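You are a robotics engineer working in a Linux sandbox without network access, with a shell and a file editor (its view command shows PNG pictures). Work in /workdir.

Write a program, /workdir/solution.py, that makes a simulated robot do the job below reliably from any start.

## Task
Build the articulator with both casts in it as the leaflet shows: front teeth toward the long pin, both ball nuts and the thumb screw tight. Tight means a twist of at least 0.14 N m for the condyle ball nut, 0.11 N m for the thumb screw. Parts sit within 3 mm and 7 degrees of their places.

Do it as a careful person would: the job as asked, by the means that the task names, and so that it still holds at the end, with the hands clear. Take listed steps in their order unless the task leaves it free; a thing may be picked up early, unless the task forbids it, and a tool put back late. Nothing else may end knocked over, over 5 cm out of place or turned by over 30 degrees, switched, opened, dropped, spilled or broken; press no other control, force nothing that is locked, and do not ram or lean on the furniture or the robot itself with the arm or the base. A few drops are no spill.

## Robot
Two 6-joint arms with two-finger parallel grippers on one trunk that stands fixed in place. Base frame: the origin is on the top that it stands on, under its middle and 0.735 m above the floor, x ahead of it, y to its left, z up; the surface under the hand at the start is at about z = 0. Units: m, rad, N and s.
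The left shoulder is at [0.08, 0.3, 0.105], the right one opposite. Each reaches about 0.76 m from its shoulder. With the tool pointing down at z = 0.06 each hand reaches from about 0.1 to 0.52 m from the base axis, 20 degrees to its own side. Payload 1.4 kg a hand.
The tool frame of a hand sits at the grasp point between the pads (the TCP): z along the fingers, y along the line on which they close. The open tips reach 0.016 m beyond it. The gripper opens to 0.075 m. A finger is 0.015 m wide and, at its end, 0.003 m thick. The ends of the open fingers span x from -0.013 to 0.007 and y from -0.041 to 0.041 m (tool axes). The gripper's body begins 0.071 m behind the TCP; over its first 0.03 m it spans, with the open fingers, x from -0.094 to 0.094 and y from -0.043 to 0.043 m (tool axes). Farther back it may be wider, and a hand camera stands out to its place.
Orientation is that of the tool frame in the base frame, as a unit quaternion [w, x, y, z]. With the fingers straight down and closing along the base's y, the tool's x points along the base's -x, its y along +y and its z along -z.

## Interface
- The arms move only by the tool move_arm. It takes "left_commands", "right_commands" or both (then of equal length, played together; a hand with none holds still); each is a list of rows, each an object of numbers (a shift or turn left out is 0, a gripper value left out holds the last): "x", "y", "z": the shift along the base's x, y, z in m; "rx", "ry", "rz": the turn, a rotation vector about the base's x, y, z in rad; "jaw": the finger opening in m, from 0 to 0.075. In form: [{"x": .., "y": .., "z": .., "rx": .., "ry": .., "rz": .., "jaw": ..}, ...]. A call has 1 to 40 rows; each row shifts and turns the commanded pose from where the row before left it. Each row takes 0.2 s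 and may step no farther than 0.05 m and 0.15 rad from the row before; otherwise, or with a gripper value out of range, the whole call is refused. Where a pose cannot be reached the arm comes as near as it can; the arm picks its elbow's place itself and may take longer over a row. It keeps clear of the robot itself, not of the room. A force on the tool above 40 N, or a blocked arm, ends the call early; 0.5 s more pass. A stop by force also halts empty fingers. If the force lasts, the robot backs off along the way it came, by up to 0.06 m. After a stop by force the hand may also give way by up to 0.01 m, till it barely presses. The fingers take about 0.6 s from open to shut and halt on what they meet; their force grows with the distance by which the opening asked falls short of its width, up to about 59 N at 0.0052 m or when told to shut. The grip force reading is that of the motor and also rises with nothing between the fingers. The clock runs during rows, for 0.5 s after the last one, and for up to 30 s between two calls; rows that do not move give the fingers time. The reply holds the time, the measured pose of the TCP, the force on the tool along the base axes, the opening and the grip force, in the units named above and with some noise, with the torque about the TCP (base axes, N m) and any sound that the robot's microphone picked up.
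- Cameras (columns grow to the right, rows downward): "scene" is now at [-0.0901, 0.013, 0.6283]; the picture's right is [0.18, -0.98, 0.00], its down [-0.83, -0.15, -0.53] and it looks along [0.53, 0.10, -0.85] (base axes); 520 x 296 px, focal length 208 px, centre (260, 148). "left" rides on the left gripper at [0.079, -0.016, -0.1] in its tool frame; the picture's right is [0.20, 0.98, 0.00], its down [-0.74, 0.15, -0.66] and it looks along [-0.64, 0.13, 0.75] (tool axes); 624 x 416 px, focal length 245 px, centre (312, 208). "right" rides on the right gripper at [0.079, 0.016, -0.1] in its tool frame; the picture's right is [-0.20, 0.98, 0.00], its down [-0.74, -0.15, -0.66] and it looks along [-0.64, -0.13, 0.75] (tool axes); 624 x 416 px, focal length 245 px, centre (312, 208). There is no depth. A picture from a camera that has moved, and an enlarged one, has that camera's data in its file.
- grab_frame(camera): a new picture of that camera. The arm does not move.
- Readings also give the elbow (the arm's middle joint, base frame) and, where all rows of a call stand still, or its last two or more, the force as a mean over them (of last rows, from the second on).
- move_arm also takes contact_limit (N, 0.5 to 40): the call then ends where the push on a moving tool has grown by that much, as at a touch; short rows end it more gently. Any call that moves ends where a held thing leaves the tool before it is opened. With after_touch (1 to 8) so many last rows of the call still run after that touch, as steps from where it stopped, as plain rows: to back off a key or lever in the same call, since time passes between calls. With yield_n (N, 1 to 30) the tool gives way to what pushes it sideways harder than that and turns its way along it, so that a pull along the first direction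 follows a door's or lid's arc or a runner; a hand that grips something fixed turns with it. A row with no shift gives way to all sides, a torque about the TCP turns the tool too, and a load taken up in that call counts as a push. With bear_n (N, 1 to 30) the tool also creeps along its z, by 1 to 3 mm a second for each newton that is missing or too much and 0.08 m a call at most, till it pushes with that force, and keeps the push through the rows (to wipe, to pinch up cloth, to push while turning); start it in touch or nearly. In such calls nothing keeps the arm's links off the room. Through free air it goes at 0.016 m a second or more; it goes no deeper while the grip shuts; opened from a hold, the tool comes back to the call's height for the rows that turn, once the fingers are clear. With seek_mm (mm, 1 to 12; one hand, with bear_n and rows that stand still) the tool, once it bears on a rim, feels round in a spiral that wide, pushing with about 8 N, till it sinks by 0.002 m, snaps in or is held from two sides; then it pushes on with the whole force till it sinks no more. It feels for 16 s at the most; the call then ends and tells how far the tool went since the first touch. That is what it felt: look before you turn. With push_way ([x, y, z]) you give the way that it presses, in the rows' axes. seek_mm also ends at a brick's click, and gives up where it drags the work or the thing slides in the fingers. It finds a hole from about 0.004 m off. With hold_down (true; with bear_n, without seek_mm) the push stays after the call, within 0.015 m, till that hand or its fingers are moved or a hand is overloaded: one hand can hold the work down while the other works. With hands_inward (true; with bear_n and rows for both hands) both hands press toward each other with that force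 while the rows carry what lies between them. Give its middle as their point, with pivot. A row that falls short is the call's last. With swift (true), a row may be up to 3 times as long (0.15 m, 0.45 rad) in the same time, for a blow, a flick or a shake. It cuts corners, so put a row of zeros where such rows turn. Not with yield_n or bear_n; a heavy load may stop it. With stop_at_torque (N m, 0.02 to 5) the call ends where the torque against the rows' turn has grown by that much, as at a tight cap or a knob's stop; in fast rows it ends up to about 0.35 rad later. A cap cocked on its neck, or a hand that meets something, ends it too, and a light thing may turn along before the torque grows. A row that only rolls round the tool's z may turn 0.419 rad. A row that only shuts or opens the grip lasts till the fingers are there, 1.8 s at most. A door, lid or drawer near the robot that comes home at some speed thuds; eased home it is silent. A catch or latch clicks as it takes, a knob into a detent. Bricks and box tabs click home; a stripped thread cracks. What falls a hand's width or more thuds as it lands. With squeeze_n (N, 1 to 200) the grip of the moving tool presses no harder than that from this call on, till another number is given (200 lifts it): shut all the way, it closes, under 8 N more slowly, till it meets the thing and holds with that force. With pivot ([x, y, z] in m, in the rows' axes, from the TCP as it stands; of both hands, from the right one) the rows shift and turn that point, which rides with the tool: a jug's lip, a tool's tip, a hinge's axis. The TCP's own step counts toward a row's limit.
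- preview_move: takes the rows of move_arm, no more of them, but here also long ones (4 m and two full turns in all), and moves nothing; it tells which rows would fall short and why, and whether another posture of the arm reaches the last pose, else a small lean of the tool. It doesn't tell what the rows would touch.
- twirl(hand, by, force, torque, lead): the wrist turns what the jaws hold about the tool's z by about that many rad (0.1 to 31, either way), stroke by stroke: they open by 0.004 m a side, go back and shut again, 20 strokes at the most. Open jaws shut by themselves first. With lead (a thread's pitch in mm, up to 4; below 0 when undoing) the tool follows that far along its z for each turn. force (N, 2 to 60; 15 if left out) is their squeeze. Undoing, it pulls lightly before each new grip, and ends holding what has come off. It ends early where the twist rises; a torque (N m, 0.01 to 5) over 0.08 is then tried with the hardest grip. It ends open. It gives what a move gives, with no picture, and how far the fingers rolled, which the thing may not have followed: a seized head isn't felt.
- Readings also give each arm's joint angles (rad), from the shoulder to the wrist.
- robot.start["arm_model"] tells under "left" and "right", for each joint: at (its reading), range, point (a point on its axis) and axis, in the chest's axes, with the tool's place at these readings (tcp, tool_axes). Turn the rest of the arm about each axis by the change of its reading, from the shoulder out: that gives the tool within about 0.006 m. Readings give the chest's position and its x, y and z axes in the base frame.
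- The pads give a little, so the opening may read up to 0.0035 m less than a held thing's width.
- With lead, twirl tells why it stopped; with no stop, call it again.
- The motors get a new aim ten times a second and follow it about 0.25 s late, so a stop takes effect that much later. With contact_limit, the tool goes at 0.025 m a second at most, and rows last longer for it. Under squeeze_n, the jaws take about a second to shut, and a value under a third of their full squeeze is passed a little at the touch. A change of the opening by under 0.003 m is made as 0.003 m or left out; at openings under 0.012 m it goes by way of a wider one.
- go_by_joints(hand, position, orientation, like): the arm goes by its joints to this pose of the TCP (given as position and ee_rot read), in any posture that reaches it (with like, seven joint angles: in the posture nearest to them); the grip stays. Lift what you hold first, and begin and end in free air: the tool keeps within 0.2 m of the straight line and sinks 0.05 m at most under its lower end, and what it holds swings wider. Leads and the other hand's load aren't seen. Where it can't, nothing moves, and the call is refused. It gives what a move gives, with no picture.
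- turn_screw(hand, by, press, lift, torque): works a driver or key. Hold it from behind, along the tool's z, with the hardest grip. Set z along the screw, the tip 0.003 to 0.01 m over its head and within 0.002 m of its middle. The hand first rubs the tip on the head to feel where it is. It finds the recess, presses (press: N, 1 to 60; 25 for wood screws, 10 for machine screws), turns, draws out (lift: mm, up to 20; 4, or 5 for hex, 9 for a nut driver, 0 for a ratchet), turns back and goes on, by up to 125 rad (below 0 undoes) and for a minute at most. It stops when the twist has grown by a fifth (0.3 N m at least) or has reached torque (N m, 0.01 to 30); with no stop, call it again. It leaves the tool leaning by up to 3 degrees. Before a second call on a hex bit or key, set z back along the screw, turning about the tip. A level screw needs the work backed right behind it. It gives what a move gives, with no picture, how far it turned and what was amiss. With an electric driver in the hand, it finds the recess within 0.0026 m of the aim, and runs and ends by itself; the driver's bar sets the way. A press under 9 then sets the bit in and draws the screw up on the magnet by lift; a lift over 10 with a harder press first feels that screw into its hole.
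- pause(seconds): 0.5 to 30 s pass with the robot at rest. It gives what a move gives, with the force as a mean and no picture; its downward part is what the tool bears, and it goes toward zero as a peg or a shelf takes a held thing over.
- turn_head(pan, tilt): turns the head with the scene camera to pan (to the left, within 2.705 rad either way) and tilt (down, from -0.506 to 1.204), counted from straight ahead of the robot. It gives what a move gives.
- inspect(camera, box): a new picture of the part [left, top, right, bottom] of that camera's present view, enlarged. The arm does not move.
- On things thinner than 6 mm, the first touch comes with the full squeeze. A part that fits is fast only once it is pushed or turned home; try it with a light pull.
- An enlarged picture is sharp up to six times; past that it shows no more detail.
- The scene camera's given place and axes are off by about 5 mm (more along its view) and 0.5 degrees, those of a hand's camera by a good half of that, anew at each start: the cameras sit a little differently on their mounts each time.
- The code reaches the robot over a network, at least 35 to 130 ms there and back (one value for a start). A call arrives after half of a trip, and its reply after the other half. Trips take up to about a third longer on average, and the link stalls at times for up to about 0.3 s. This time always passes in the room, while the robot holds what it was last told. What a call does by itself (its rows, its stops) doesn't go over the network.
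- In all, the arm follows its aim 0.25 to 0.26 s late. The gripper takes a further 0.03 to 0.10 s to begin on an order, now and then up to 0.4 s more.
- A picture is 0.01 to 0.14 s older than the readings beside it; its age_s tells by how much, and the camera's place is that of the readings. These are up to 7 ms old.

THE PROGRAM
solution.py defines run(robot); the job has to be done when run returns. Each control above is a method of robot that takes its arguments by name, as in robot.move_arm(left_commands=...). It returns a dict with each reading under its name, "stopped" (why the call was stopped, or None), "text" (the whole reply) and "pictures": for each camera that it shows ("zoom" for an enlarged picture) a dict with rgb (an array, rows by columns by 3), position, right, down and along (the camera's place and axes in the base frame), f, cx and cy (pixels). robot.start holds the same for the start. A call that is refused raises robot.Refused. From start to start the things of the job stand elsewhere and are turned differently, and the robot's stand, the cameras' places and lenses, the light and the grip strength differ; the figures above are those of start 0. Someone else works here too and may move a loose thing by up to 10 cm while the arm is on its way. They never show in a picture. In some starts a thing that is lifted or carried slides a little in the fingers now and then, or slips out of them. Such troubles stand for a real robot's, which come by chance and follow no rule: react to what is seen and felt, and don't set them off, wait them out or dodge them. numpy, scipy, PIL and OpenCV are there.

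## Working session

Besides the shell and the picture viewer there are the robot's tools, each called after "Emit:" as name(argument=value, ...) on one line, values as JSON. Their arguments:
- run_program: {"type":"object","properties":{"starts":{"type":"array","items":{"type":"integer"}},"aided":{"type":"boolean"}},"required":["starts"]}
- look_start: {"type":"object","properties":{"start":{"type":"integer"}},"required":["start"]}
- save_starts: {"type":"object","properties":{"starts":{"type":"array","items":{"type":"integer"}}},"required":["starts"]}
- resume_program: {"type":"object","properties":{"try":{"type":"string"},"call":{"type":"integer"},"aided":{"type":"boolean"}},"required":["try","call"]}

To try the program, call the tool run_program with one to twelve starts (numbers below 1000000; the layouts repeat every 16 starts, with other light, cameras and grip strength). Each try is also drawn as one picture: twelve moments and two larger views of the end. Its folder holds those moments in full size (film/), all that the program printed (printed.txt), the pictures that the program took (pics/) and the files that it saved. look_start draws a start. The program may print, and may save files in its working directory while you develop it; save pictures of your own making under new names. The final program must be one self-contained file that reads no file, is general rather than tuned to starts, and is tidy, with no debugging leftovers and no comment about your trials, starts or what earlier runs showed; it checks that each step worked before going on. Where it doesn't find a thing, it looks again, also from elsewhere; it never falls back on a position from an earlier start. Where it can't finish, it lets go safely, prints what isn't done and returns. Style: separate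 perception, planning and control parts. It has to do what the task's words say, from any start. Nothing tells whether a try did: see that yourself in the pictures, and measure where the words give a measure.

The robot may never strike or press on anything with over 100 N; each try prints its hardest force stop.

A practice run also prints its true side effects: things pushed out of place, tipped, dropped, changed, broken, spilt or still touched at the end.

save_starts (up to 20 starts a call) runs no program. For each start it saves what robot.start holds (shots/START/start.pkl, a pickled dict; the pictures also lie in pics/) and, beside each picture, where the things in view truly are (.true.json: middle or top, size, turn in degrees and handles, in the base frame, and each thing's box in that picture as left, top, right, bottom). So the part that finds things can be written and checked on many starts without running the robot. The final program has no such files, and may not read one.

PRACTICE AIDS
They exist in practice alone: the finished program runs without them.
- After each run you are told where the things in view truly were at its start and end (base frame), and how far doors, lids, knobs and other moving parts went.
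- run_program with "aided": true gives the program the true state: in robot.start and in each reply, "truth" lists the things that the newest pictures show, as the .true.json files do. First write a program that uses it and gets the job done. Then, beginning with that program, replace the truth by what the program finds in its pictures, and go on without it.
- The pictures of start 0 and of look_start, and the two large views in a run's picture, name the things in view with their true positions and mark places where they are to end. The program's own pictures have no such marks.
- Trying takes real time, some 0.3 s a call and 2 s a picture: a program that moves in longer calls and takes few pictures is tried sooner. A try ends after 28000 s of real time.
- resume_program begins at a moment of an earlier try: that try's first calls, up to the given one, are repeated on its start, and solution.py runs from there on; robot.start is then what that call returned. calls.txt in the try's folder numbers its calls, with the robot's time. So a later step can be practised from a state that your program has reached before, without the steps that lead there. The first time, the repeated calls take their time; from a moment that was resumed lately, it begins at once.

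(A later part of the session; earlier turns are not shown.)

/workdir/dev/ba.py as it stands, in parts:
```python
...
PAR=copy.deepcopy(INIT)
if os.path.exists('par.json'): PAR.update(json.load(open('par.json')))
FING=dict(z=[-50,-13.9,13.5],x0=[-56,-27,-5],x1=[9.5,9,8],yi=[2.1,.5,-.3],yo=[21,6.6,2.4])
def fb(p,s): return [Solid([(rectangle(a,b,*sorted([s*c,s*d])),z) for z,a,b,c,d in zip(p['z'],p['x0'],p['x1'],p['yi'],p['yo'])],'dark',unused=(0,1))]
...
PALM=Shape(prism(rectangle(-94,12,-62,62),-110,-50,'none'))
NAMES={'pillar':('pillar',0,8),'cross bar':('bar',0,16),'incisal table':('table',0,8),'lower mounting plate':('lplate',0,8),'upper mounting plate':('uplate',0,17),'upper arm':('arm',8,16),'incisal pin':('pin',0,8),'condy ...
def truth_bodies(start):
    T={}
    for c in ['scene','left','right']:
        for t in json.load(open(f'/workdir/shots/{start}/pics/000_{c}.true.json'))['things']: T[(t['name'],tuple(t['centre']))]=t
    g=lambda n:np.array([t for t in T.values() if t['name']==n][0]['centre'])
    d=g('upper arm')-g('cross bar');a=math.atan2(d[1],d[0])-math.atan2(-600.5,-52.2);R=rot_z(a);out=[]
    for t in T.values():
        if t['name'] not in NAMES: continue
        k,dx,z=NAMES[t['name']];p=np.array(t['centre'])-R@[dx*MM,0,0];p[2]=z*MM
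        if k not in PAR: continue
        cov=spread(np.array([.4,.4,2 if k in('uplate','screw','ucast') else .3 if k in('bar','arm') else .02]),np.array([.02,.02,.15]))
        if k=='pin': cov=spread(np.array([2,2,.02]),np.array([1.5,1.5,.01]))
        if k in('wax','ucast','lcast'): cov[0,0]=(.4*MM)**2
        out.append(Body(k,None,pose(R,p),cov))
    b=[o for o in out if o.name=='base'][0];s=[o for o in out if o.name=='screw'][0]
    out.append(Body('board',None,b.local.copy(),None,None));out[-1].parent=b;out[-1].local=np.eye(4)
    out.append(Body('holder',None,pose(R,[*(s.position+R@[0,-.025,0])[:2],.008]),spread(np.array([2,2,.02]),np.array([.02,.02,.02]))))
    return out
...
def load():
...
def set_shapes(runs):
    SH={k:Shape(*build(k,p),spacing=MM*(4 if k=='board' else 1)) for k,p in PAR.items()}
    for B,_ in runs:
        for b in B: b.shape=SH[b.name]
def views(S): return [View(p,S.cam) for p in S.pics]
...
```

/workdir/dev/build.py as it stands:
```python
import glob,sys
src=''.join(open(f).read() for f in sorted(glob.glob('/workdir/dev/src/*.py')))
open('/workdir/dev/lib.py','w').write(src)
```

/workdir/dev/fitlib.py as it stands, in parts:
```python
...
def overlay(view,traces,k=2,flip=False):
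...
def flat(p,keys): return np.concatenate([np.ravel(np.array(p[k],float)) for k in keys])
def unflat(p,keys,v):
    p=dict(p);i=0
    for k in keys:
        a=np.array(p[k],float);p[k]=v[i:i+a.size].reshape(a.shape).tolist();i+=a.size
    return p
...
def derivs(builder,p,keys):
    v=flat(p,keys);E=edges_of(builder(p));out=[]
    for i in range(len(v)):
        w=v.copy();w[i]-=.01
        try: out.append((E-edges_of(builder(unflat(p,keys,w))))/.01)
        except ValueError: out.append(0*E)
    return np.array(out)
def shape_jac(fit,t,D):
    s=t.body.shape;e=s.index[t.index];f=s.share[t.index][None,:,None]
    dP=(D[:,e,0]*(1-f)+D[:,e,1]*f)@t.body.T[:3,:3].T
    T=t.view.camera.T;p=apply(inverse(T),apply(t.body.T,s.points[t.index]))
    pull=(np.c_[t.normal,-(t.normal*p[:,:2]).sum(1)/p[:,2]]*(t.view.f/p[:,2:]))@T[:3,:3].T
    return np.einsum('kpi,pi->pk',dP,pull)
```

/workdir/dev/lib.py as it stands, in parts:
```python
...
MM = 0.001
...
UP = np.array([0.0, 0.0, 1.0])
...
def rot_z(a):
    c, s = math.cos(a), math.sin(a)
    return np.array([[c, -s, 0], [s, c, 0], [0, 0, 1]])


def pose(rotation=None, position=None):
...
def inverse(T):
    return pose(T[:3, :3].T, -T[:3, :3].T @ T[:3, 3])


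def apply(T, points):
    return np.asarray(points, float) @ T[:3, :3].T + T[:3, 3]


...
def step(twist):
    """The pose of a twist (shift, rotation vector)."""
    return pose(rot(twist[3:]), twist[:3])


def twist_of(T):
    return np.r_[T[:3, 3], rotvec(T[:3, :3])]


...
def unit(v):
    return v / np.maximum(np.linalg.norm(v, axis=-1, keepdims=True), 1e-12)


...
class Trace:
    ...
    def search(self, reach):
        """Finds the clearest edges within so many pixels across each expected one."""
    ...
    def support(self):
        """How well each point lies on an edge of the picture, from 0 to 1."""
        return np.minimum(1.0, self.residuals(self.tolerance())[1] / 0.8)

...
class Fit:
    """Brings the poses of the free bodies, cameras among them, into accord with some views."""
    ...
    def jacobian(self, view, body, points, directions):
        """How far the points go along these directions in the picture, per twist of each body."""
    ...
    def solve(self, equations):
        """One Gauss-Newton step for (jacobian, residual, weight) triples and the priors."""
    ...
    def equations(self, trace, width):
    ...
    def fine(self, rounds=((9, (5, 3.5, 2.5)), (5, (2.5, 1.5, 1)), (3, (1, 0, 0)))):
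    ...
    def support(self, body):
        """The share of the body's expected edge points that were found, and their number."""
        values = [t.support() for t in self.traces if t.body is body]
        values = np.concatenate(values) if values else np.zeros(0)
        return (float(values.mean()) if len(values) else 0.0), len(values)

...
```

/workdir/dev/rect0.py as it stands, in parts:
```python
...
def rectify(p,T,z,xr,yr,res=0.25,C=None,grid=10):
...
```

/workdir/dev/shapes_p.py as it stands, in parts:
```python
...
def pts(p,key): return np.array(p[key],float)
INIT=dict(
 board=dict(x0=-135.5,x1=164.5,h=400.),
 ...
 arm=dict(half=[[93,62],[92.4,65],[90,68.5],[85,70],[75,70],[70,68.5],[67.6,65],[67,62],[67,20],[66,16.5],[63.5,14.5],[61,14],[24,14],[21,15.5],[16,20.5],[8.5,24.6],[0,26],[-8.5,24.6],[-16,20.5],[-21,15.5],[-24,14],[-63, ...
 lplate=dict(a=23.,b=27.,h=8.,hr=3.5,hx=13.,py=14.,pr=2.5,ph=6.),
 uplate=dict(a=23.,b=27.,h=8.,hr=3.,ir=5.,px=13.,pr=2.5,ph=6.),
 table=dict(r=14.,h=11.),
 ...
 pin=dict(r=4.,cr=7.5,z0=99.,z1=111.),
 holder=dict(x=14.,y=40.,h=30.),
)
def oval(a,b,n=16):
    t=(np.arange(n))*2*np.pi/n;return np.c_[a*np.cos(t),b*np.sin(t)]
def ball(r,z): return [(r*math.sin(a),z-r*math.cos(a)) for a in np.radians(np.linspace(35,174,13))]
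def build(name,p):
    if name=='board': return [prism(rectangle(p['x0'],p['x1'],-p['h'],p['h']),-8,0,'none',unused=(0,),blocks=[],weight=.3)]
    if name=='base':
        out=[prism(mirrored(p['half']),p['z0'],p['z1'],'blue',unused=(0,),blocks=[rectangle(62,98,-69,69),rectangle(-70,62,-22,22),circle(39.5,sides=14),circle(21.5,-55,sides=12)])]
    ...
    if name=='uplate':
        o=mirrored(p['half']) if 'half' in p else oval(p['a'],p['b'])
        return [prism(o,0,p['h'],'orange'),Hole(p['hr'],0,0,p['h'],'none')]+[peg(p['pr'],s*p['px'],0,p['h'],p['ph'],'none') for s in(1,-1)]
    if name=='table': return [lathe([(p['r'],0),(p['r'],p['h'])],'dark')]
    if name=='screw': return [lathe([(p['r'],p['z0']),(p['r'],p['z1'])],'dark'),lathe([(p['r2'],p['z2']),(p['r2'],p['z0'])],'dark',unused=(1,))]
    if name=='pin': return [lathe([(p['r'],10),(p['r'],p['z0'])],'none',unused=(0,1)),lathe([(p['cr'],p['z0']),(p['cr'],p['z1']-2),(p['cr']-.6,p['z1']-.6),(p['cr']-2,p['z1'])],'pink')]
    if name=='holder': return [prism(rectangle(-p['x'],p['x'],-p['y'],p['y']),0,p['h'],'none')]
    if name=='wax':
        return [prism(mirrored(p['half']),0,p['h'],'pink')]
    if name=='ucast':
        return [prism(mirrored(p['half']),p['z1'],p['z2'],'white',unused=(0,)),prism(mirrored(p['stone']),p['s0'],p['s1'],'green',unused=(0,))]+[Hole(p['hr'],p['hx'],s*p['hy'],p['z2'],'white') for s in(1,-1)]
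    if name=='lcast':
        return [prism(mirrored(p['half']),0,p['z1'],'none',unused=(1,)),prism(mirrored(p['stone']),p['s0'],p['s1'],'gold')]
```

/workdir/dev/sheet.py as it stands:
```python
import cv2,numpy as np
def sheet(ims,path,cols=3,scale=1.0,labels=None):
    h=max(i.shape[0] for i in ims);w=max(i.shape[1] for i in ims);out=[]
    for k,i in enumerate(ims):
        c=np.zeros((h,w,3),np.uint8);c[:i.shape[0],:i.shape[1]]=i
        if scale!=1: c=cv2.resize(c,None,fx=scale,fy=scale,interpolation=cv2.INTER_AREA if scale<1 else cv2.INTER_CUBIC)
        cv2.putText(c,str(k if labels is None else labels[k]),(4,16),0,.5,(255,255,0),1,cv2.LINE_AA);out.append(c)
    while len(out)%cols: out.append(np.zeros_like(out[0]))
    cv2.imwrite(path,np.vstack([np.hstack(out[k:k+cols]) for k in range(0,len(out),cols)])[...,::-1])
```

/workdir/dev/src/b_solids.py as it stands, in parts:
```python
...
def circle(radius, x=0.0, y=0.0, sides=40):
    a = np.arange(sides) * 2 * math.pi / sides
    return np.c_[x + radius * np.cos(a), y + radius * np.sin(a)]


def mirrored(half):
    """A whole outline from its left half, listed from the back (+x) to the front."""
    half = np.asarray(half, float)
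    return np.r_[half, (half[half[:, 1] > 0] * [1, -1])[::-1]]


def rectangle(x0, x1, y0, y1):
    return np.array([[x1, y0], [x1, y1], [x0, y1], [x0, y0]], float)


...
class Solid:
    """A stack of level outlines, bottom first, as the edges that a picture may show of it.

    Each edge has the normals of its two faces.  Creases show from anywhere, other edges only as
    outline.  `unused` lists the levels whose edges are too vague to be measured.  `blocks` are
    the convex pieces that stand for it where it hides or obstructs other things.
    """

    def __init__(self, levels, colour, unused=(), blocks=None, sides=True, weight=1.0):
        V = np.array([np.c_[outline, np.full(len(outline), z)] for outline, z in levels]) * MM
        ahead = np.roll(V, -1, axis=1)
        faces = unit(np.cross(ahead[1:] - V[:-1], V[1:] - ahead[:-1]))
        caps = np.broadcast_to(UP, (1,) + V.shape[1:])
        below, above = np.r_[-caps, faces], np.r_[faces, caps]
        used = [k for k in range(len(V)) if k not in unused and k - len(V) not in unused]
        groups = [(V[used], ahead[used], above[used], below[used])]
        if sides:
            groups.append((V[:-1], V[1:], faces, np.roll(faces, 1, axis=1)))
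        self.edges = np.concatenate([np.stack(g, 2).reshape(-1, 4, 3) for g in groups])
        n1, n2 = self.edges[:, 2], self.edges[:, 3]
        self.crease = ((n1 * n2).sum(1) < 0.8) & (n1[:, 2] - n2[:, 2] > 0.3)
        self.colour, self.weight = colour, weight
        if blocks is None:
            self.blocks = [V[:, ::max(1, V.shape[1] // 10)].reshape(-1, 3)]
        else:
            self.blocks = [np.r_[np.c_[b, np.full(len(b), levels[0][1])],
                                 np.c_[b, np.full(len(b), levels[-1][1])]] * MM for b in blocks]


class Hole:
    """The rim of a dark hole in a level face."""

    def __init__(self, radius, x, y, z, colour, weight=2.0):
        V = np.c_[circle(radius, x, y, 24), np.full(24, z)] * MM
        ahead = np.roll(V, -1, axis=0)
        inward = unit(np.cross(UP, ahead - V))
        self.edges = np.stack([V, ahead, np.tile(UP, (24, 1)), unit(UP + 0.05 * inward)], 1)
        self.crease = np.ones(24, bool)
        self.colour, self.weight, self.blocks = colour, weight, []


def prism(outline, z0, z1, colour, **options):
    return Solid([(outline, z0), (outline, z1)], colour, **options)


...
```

View /workdir/pics/a.png

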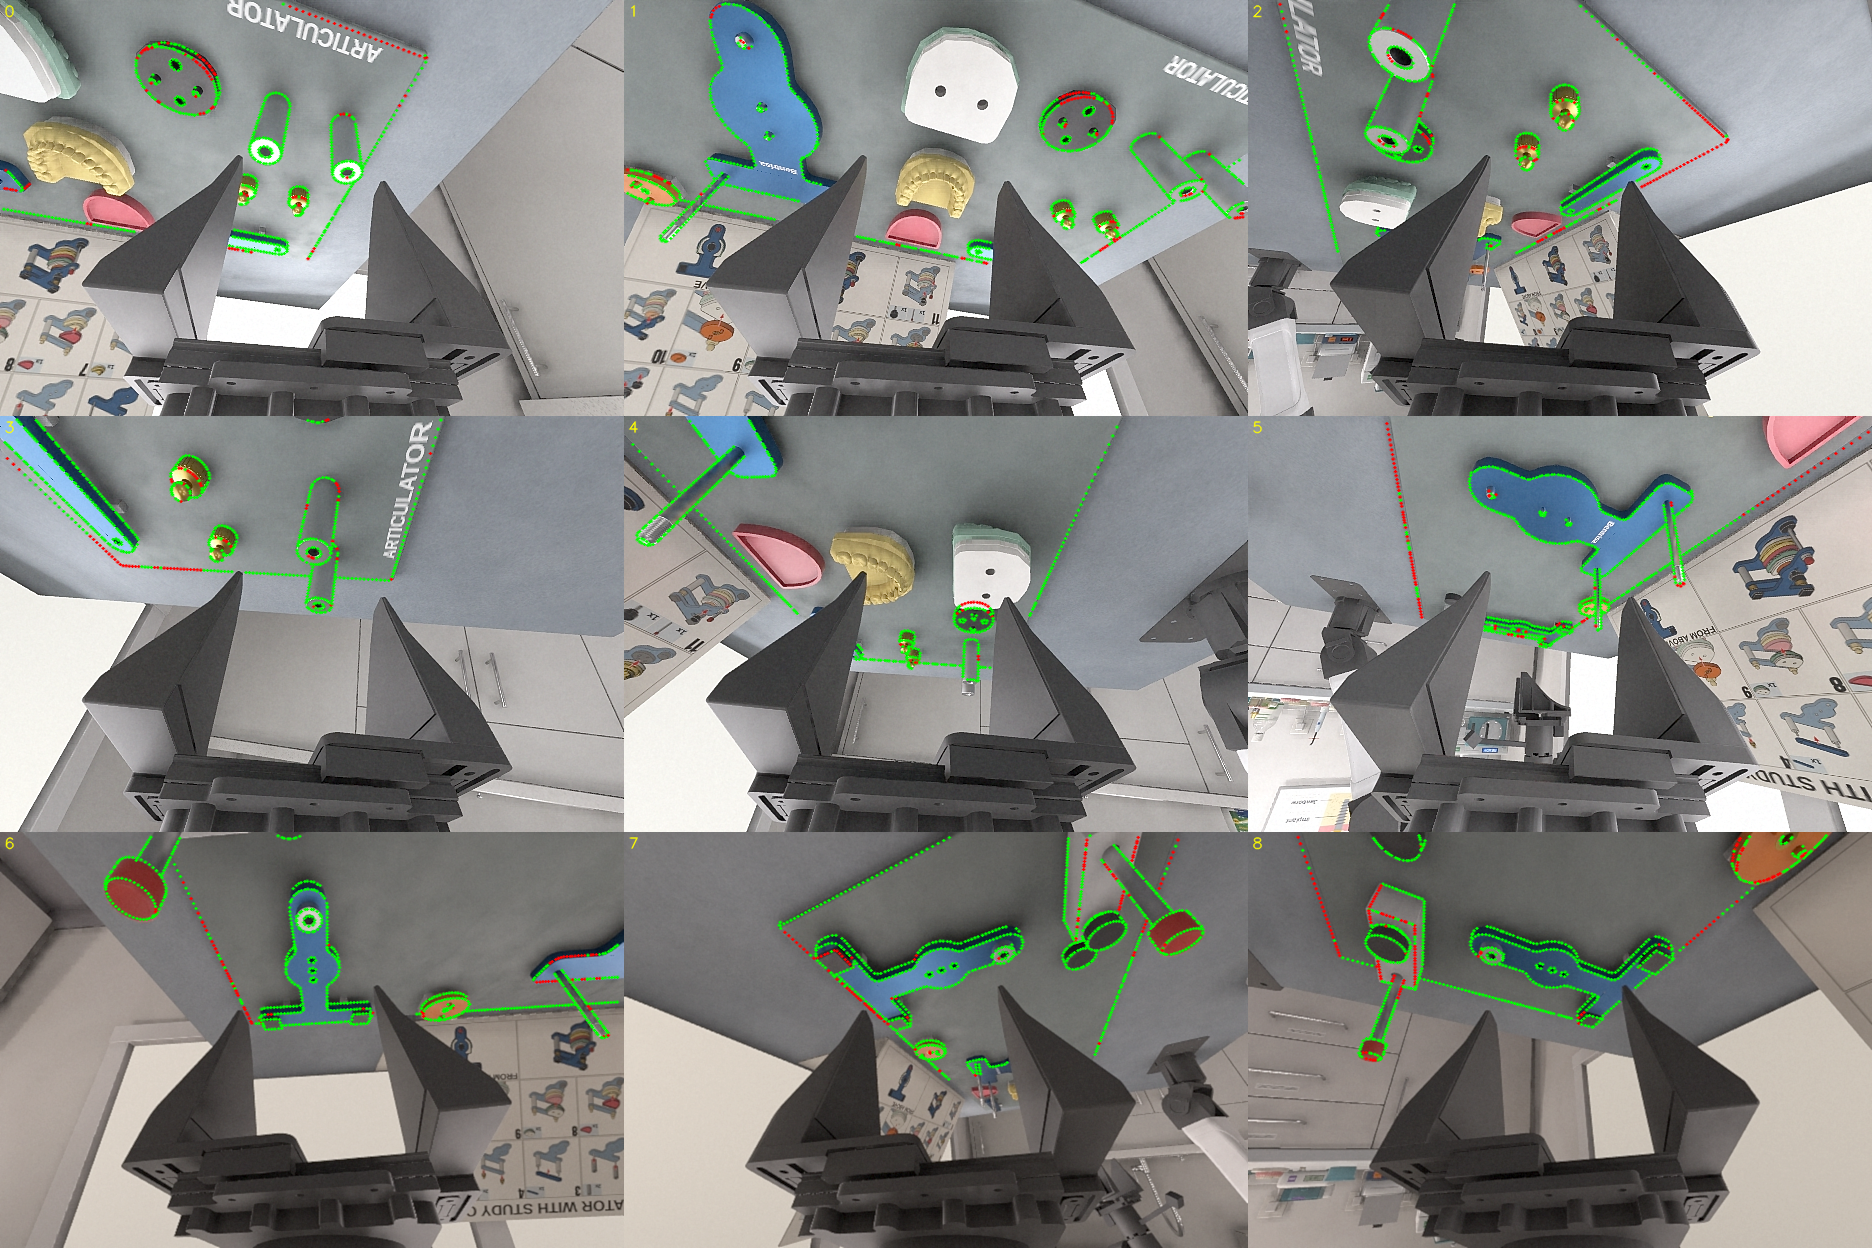

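```bash
cd /workdir/dev; cat > rect1.py <<'EOF'
from ba import *
from rect0 import rectify
runs=load();H=pickle.load(open('hands.pkl','rb'));SS={S.name:S for _,sh in runs for S in sh}
for n,S in SS.items(): S.hand.local=H[n]
R=rot_z(-6.1*DEG)
def go(n,k,c,z,r=45,res=.15):
    S=SS[n];p=dict(S.pics[k]);p['rgb']=((p['rgb']/255.)**.8*255).astype(np.uint8)
    return rectify(p,pose(R,[*c,.008]),z,(-r,r),(-r,r),res,S.cam.T)
uc,lc,wx,lp,up=(.288,.222),(.383,.223),(.473,.215),(.305,.321),(.468,-.087)
sheet([go('0:2',2,uc,38),go('0:5',2,uc,38),go('0:8',2,uc,38),go('0:2',3,wx,12),go('0:8',3,wx,12),go('0:5',3,wx,12),go('0:0',2,lp,8),go('0:17',1,up,17),go('0:2',1,lc,17)],'/workdir/pics/a.png',3)
sheet([go('0:2',1,lc,0,50,.167),go('0:5',1,lc,0,50,.167),go('0:8',1,lc,0,50,.167),go('0:2',1,lc,11,50,.167),go('0:5',1,lc,11,50,.167),go('0:8',1,lc,11,50,.167),go('0:2',2,uc,24),go('0:5',2,uc,24),go('0:8',2,uc,24)],'/workdir/pics/b.png',3)
EOF
python3 rect1.py
```

```text
(no output)
```

View /workdir/pics/a.png

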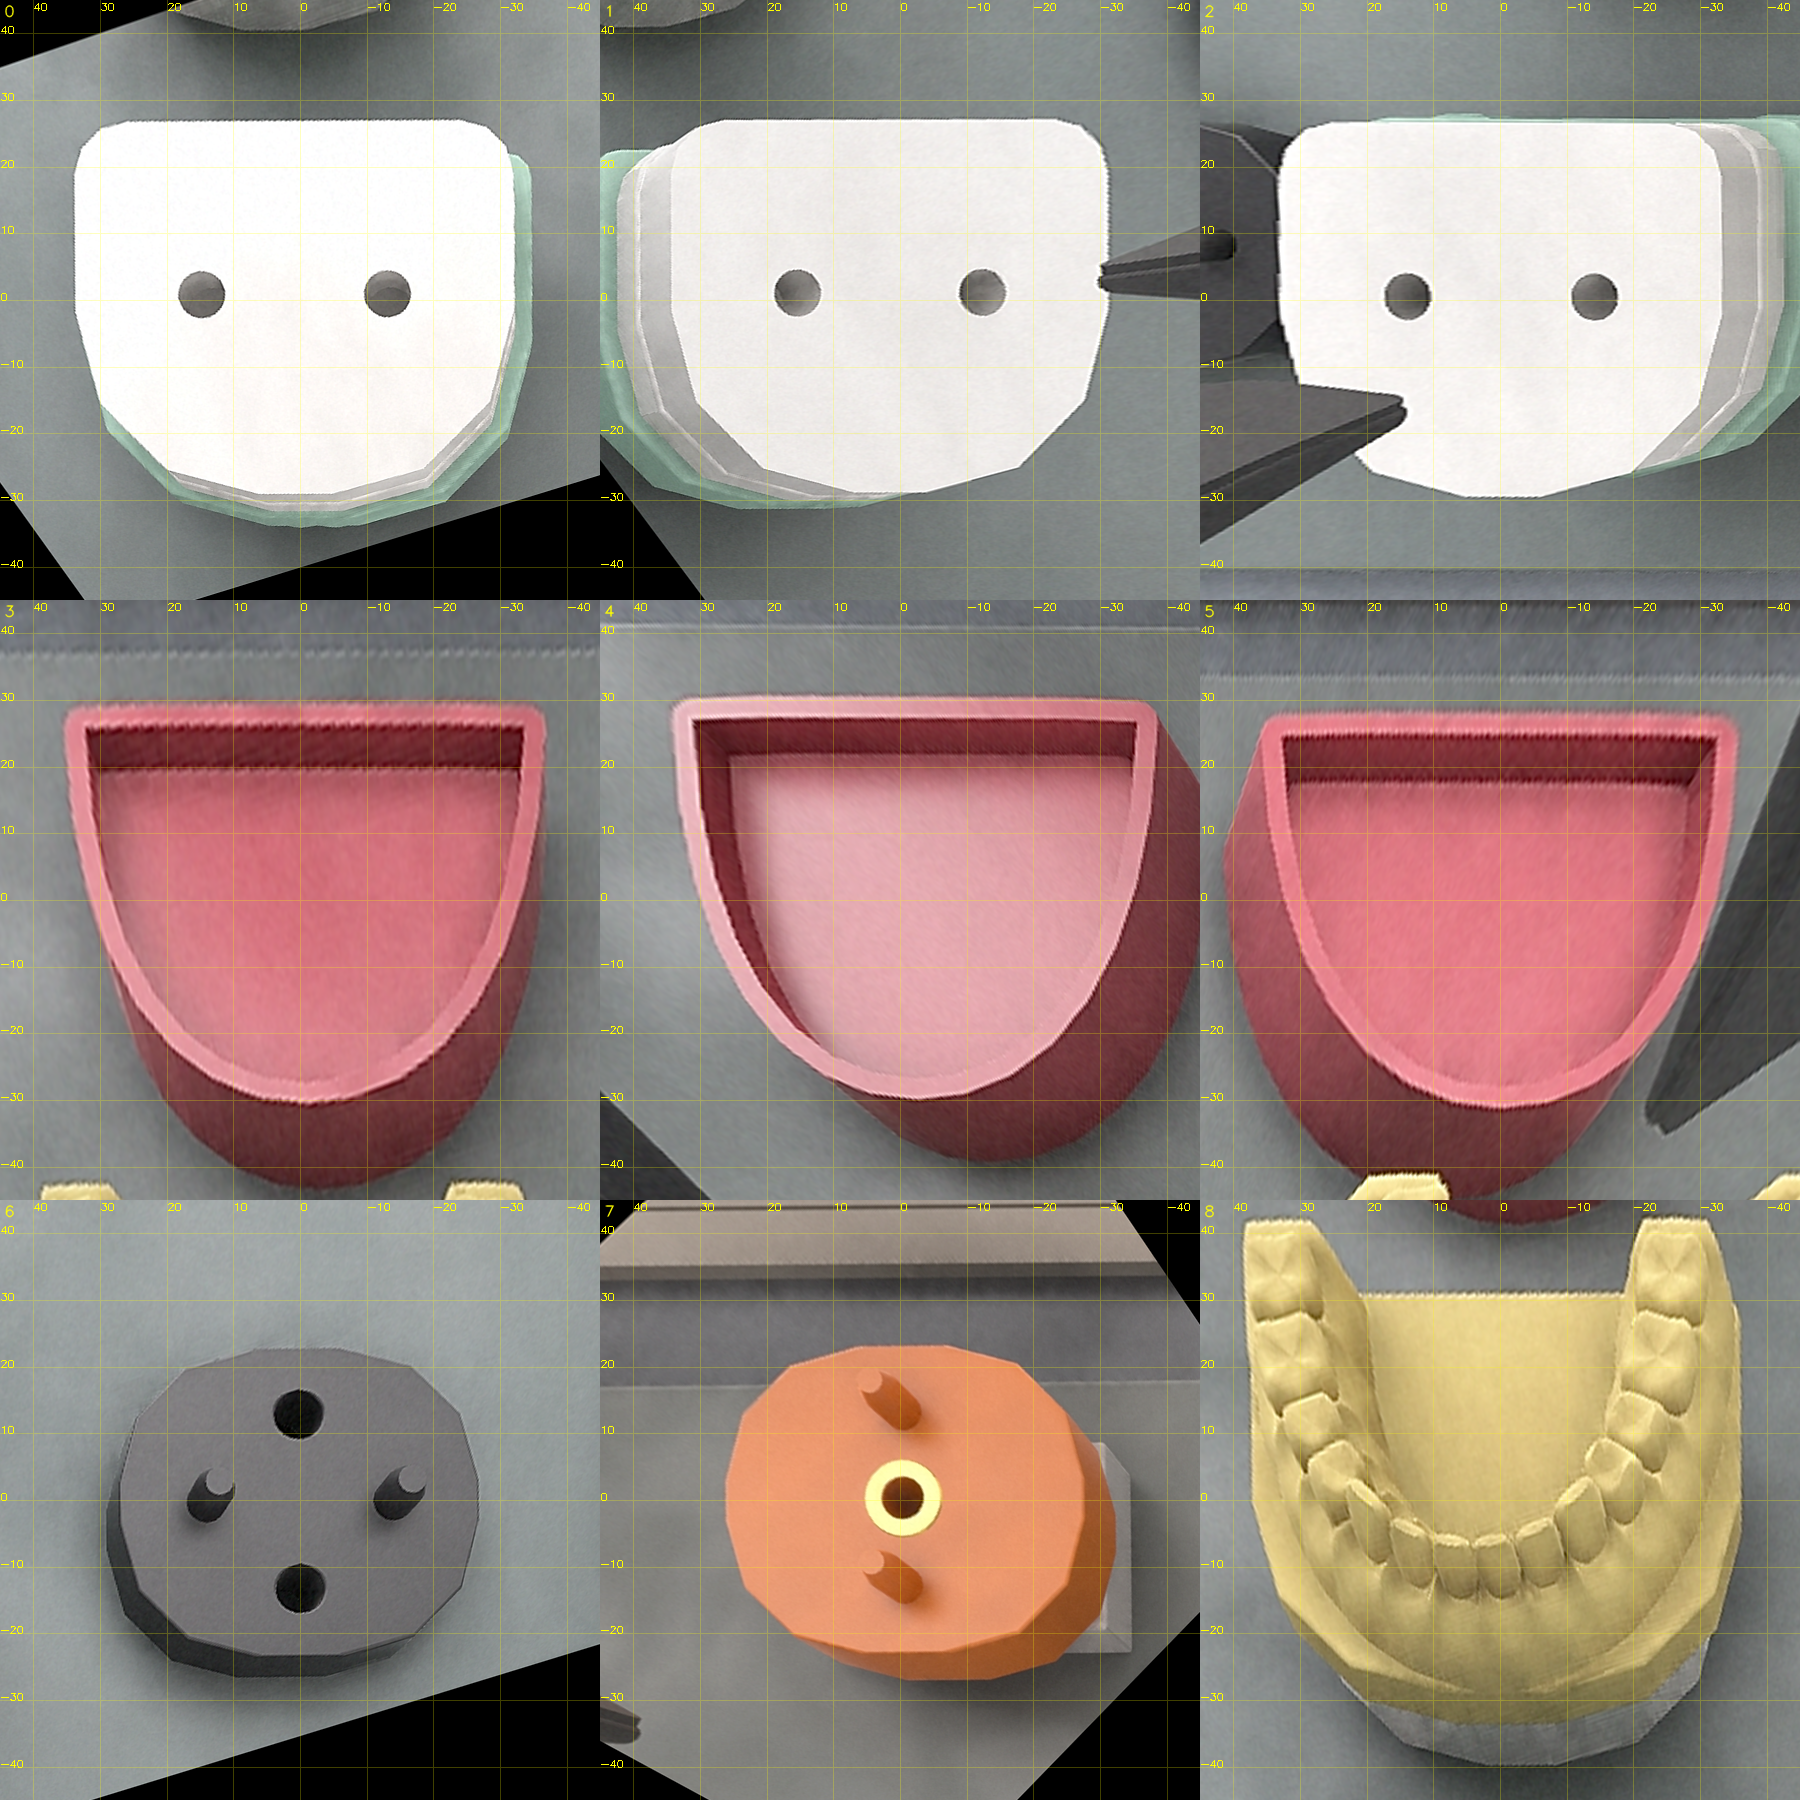

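View /workdir/pics/b.png

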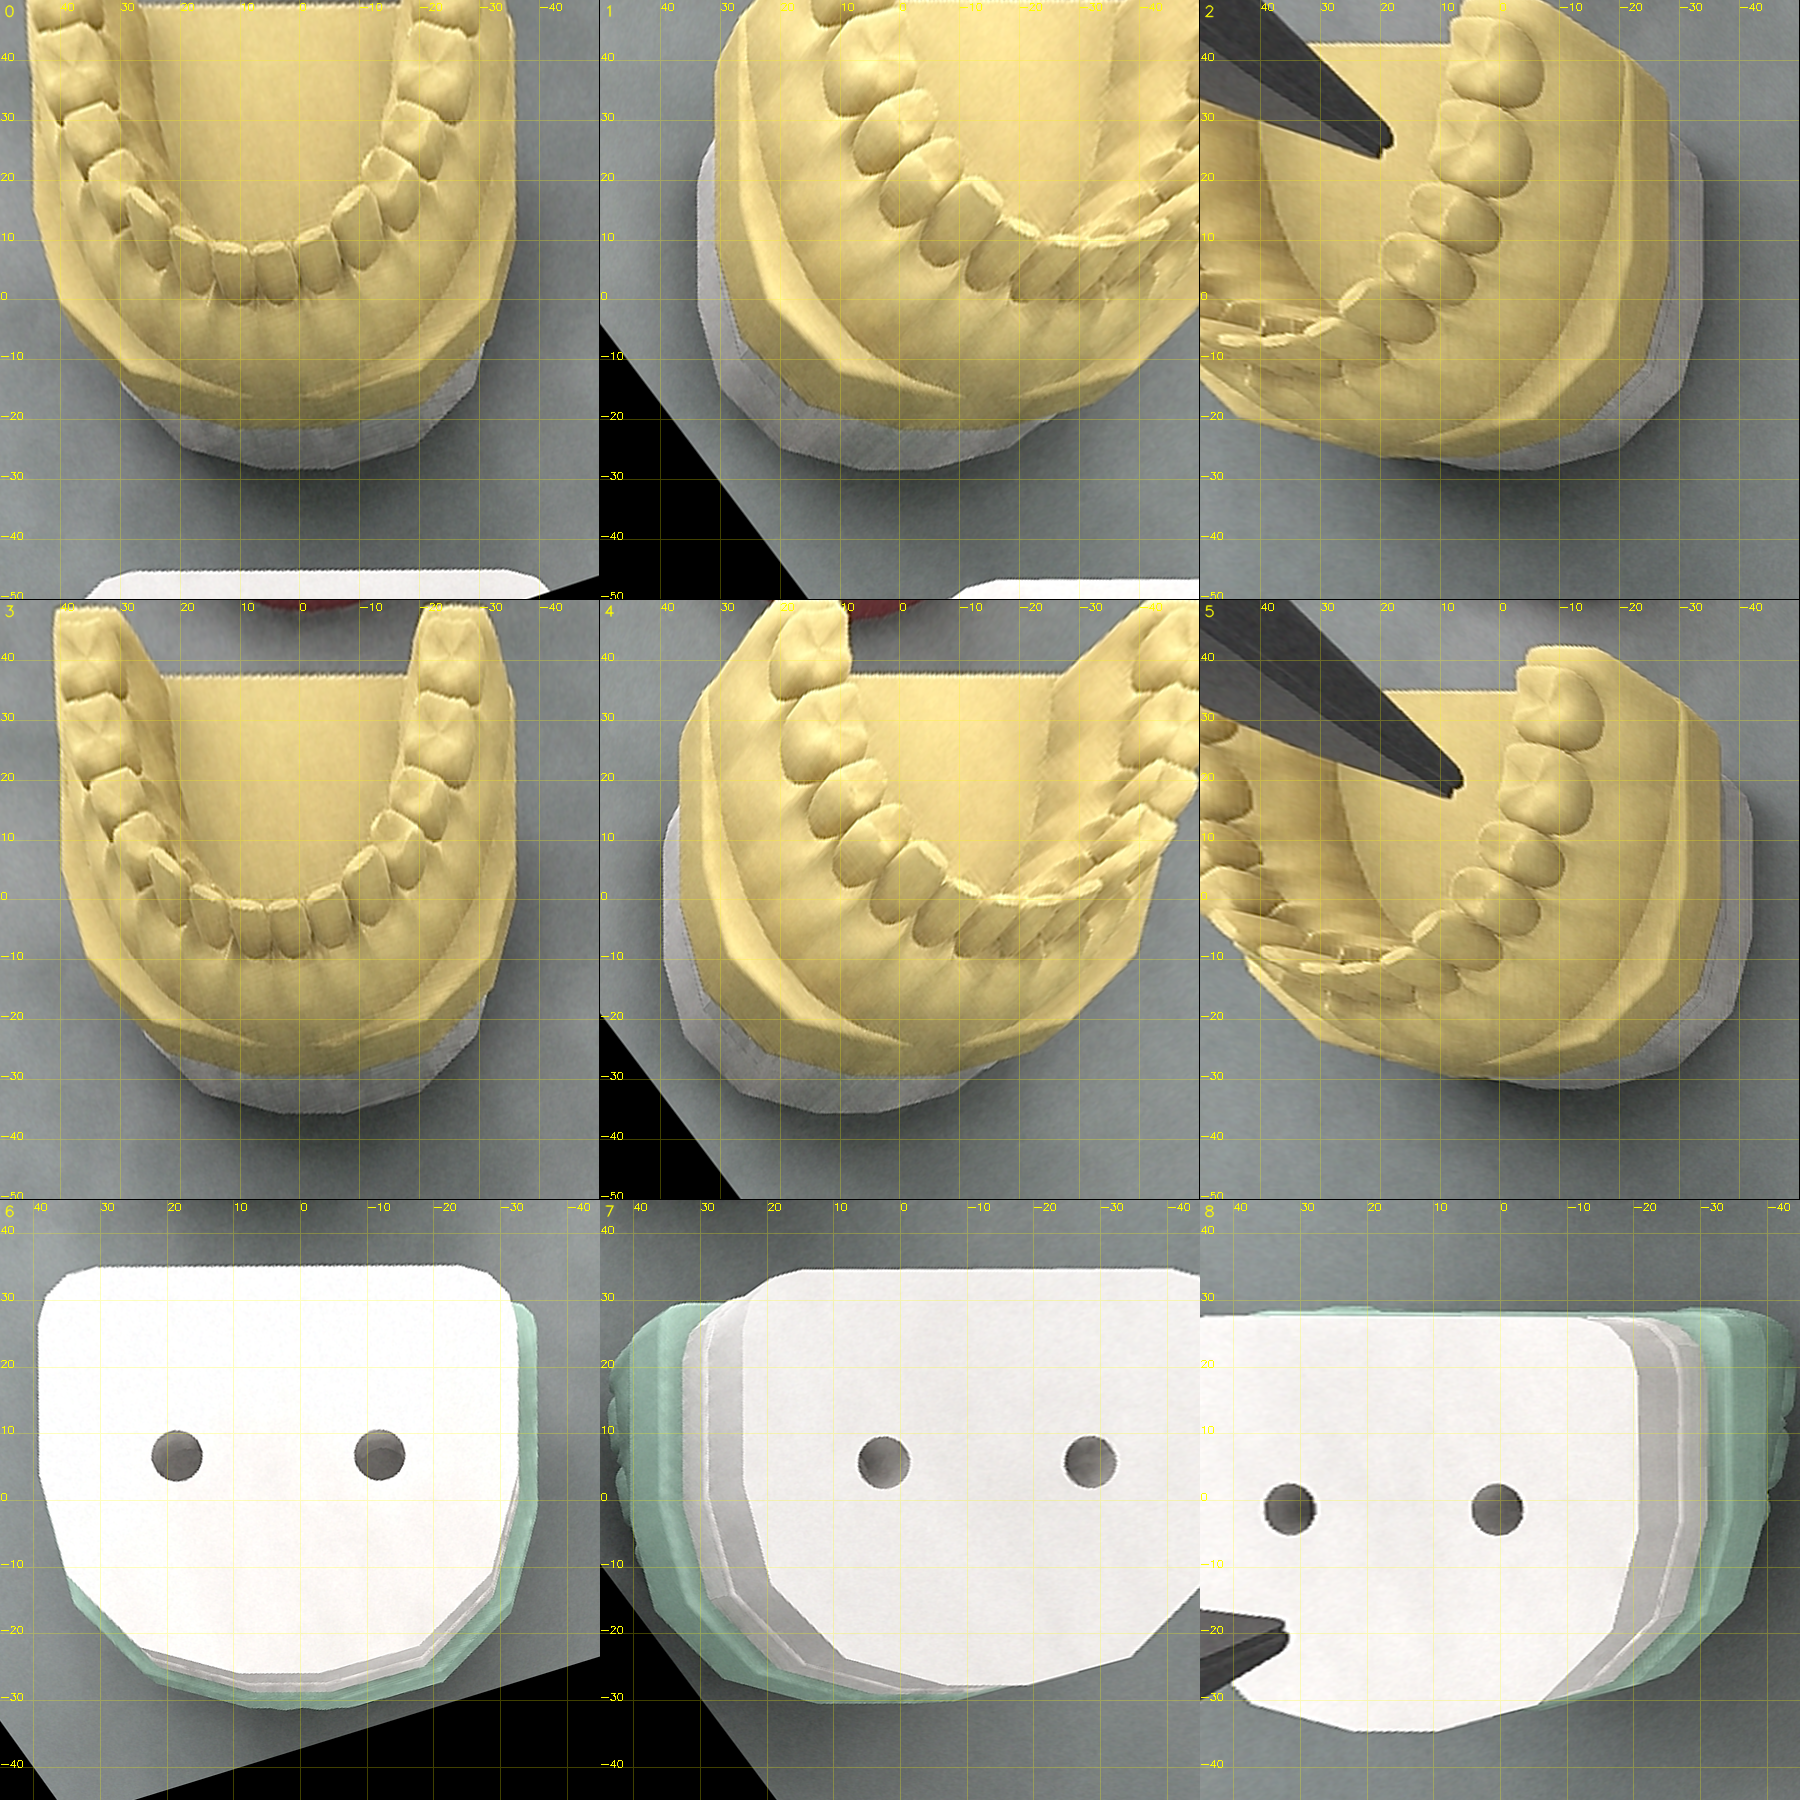

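```bash
cd /workdir/dev; python3 - <<'EOF'
s=open('src/b_solids.py').read()
old=s[s.index('class Hole:'):s.index('def prism')]
new='''class Rim:
    """The upper edge of a recess: all round for a dark hole, else where its wall is in sight."""

    def __init__(self, outline, z, colour, dark=True, weight=2.0):
        V = np.c_[outline, np.full(len(outline), z)] * MM
        ahead = np.roll(V, -1, axis=0)
        inward = unit(np.cross(UP, ahead - V))
        face = UP + 0 * inward if dark else inward
        self.edges = np.stack([V, ahead, face, unit(face + 0.02 * (inward - UP))], 1)
        self.crease = np.ones(len(V), bool)
        self.colour, self.weight, self.blocks = colour, weight, []


def hole(radius, x, y, z, colour):
    return Rim(circle(radius, x, y, 24), z, colour)


'''
s=s.replace(old,new)
s=s.replace('''            self.blocks = [np.r_[np.c_[b, np.full(len(b), levels[0][1])],
                                 np.c_[b, np.full(len(b), levels[-1][1])]] * MM for b in blocks]
''','''            self.blocks = [V[:, b].reshape(-1, 3) if isinstance(b, list) else
                           np.r_[np.c_[b, np.full(len(b), levels[0][1])],
                                 np.c_[b, np.full(len(b), levels[-1][1])]] * MM for b in blocks]
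''')
s=s.replace('''    the convex pieces that stand for it where it hides or obstructs other things.
''','''    the convex pieces that stand for it where it hides or obstructs other things: outlines, or
    lists of its corners.
''')
open('src/b_solids.py','w').write(s)
s=open('shapes_p.py').read().replace('Hole(','hole(')
s=s.replace(" holder=dict(x=14.,y=40.,h=30.),\n",""" holder=dict(x=14.,y=40.,h=30.),
 wax=dict(half=[[30,17],[29.5,33],[28.5,35],[26.5,35.7],[13,34.6],[0,31.8],[-9,28.6],[-16,25],[-22,20],[-26.5,13.5],[-29,7],[-29.8,0]],inner=[[27,16],[26.5,32.8],[13,31.7],[0,28.8],[-8,25.7],[-14.5,22.3],[-20,17.8],[-24,12],[-26.2,6],[-26.8,0]],h=12.),
 ucast=dict(half=PL,stone=ST,z1=24.,z2=34.,s0=14.,s1=21.,hr=3.5,hx=0.,hy=14.),
 lcast=dict(half=PL,stone=ST,z1=11.,s0=11.,s1=17.,floor=19.,back=27.,
   r0=[[-12,0],[-7,10],[5,16],[27,18],[27,35],[3,34.5],[-15,28.5],[-26,17],[-30,0]],
   r1=[[-16,0],[-11,11],[3,19],[27,22],[27,32.5],[3,30],[-12,24],[-22,13],[-25,0]],
   r2=[[-21,0],[-16,12],[2,20.5],[24,24],[24,31],[3,28],[-11,22],[-20,12],[-23,0]],rz=[17,28,33.5]),
""")
s=s.replace("INIT=dict(","""PL=[[26,24.5],[24.8,28.5],[22,31.7],[17,33],[-3.5,33],[-16,29.5],[-26.3,19],[-30,5.5]]
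ST=[[27,33],[24,36.5],[-4,36.5],[-18,32.5],[-28.5,20.5],[-32,6]]
PT=[[23,6.5],[20,17],[13,24],[3,27],[-3,27],[-13,24],[-20,17],[-23,6.5]]
INIT=dict(""").replace("lplate=dict(a=23.,b=27.,h=8.,hr=3.5","lplate=dict(half=PT,h=8.,hr=3.75").replace("uplate=dict(a=23.,b=27.,h=8.,hr=3.,ir=5.","uplate=dict(half=PT,h=8.,hr=3.1")
s=s.replace("return [prism(mirrored(p['half']),0,p['h'],'pink')]","return [prism(mirrored(p['half']),0,p['h'],'pink'),Rim(mirrored(p['inner']),p['h'],'pink',dark=False,weight=1.)]")
s=s.replace("""        return [prism(mirrored(p['half']),0,p['z1'],'none',unused=(1,)),prism(mirrored(p['stone']),p['s0'],p['s1'],'gold')]""","""        return [prism(mirrored(p['half']),0,p['z1'],'none',unused=(1,)),prism(mirrored(p['stone']),p['s0'],p['s1'],'gold',unused=(1,)),
          prism(rectangle(p['back']-10,p['back'],-17,17),p['s1'],p['floor'],'gold',unused=(0,),sides=False,creases=False),
          Solid([(mirrored(p[k]),z) for k,z in zip(('r0','r1','r2'),p['rz'])],'gold',unused=(0,),creases=False,weight=.4,blocks=[[2,3,4,5],[1,2,5,6],[0,1,6,7,8],[0,15,10,9,8],[15,14,11,10],[14,13,12,11]])]""")
open('shapes_p.py','w').write(s)
s=open('src/b_solids.py').read()
s=s.replace("blocks=None, sides=True, weight=1.0):","blocks=None, sides=True, creases=True,\n                 weight=1.0):").replace("self.crease = ((n1 * n2).sum(1) < 0.8) & (n1[:, 2] - n2[:, 2] > 0.3)","self.crease = ((n1 * n2).sum(1) < 0.8) & (n1[:, 2] - n2[:, 2] > 0.3) & creases")
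open('src/b_solids.py','w').write(s)
s=open('ba.py').read().replace("FING=dict(z=[-50,-13.9,13.5],x0=[-56,-27,-5],x1=[9.5,9,8],yi=[2.1,.5,-.3],yo=[21,6.6,2.4])","FING=dict(z=[-50,-13.9,13.4],x0=[-58.9,-27.5,-4.5],x1=[9.3,8.6,7.8],yi=[2.5,.5,-.2],yo=[21.1,6.7,2.4])")
s=s.replace("'upper cast':('ucast',0,12),'lower cast':('lcast',0,8)","'upper cast':('ucast',-1.5,12),'lower cast':('lcast',-2,8)").replace("if k in('wax','ucast','lcast'): cov[0,0]=(.4*MM)**2","if k in('ucast','lcast'): cov[0,0]=(2*MM)**2").replace("2 if k in('uplate','screw','ucast')","2 if k in('uplate',) else .4 if k in ('screw','ucast')")
open('ba.py','w').write(s)
EOF
python3 build.py
cat > ba2.py <<'EOF'
from ba import *
import scipy.linalg as sl
runs=load();H0=pickle.load(open('hands.pkl','rb'))
FIXED={'board':[],'base':['z0','sx','sy','px'],'ucast':['hx','z1'],'lcast':['z1'],'arm':['cz0'],'pillar':['c']}
keys={k:[a for a in p if a not in FIXED.get(k,[])] for k,p in PAR.items()};off={};n=0
for k in PAR: off[k]=n;n+=len(flat(PAR[k],keys[k]))
v0=np.concatenate([flat(INIT[k],keys[k]) for k in PAR])
sig=np.concatenate([np.concatenate([np.where(np.ravel(INIT[k][a])==0,.001,.7 if np.ndim(INIT[k][a])==2 and k!='lcast' else 2.) for a in keys[k]]) for k in PAR])
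pri={}
for B,shots in runs:
    for b in B:
        if b.cov is not None: off[b]=n;n+=6;pri[b]=b.local.copy()
    for S in shots: S.hand.local=H0[S.name]
NI=int(sys.argv[1])
for it in range(NI):
    set_shapes(runs);D={k:derivs(lambda p:build(k,p),PAR[k],keys[k]) for k in PAR}
    v=np.concatenate([flat(PAR[k],keys[k]) for k in PAR]);H=np.zeros((n,n));g=np.zeros(n);m=len(v)
    H[:m,:m]=np.diag(1/sig**2);g[:m]=(v0-v)/sig**2;sup={}
    for b,T in pri.items():
        I=np.linalg.inv(b.cov);o=off[b];H[o:o+6,o:o+6]=I;g[o:o+6]=-I@twist_of(inverse(T)@b.local)
    wmm=max(0,1.2-.3*it) if len(sys.argv)<3 else 0;ims={}
    for B,shots in runs:
        for S in shots:
            V=views(S);f=Fit(V,B,B+S.scr,[S.hand]).fine(((4,(1.5,0)),));A=np.linalg.inv(S.hand.cov);Bm=np.zeros((6,n));a=np.zeros(6)
            for t in f.traces:
                wd=wmm*np.median(t.per_mm);t.search(3+2.5*wd);J,r,w=f.equations(t,wd);K=shape_jac(f,t,D[t.body.name]);idx=np.arange(K.shape[1])+off[t.body.name]
                ob=t.body if t.body.cov is not None else t.body.parent
                K=np.c_[K,Fit([],[],[],[ob]).jacobian(t.view,t.body,apply(t.body.T,t.body.shape.points[t.index]),t.normal)];idx=np.r_[idx,off[ob]+np.arange(6)]
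                A+=J.T@(J*w[:,None]);Bm[:,idx]+=J.T@(K*w[:,None]);a+=J.T@(r*w);H[np.ix_(idx,idx)]+=K.T@(K*w[:,None]);g[idx]+=K.T@(r*w)
                sup.setdefault(t.body.name,[]).append(t.support())
            Ai=np.linalg.inv(A);H-=Bm.T@Ai@Bm;g-=Bm.T@Ai@a
            if it==NI-1:
                for j,vw in enumerate(V): cv2.imwrite(f'/workdir/pics/ov_{S.name}_{j}.png',overlay(vw,f.traces,1,True)[...,::-1])
    d=np.linalg.solve(H,g);v=v+d[:m]
    for k in PAR: PAR[k]=unflat(PAR[k],keys[k],v[off[k]:])
    for b in pri: b.local=b.local@step(d[off[b]:off[b]+6])
    print(it,{k:round(float(np.concatenate(s).mean()),2) for k,s in sup.items()},flush=True)
for k,p in PAR.items(): print(k,{a:np.round(b,1).tolist() for a,b in p.items()})
for B,_ in runs:
    b0=[b for b in B if b.name=='base'][0];print([(b.name,(1e3*(inverse(b0.T)@b.T)[:3,3]).round(1).tolist()) for b in B])
json.dump(PAR,open('par.json','w'));pickle.dump({S.name:S.hand.local for _,sh in runs for S in sh},open('hands.pkl','wb'));pickle.dump([[(b.name,b.local) for b in B] for B,_ in runs],open('bodies.pkl','wb'))
EOF
export OMP_NUM_THREADS=1 OPENBLAS_NUM_THREADS=1; time python3 ba2.py 9
```

```text
0 {'pillar': 0.86, 'bar': 0.95, 'lplate': 0.9, 'lcast': 0.72, 'wax': 0.83, 'ucast': 0.82, 'nut': 0.76, 'base': 0.88, 'board': 0.69, 'uplate': 0.83, 'table': 0.89, 'arm': 0.91, 'pin': 0.84, 'screw': 0.87, 'holder': 0.79}Traceback (most recent call last):
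  File "/workdir/dev/ba2.py", line 16, in <module>
    set_shapes(runs);D={k:derivs(lambda p:build(k,p),PAR[k],keys[k]) for k in PAR}
    ~~~~~~~~~~^^^^^^
  File "/workdir/dev/ba.py", line 46, in set_shapes
    SH={k:Shape(*build(k,p),spacing=MM*(4 if k=='board' else 1)) for k,p in PAR.items()}
                 ~~~~~^^^^^
  File "/workdir/dev/shapes_p.py", line 61, in build
    Solid([(mirrored(p[k]),z) for k,z in zip(('r0','r1','r2'),p['rz'])],'gold',unused=(0,),creases=False,weight=.4,blocks=[[2,3,4,5],[1,2,5,6],[0,1,6,7,8],[0,15,10,9,8],[15,14,11,10],[14,13,12,11]])]
    ~~~~~^^^^^^^^^^^^^^^^^^^^^^^^^^^^^^^^^^^^^^^^^^^^^^^^^^^^^^^^^^^^^^^^^^^^^^^^^^^^^^^^^^^^^^^^^^^^^^^^^^^^^^^^^^^^^^^^^^^^^^^^^^^^^^^^^^^^^^^^^^^^^^^^^^^^^^^^^^^^^^^^^^^^^^^^^^^^^^^^^^^^^^^^^^^^^
  File "/workdir/dev/lib.py", line 155, in __init__
    V = np.array([np.c_[outline, np.full(len(outline), z)] for outline, z in levels]) * MM
        ~~~~~~~~^^^^^^^^^^^^^^^^^^^^^^^^^^^^^^^^^^^^^^^^^^^^^^^^^^^^^^^^^^^^^^^^^^^^^
ValueError: setting an array element with a sequence. The requested array has an inhomogeneous shape after 1 dimensions. The detected shape was (3,) + inhomogeneous part.

real	0m6.276s
user	0m6.031s
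sys	0m0.208s
```

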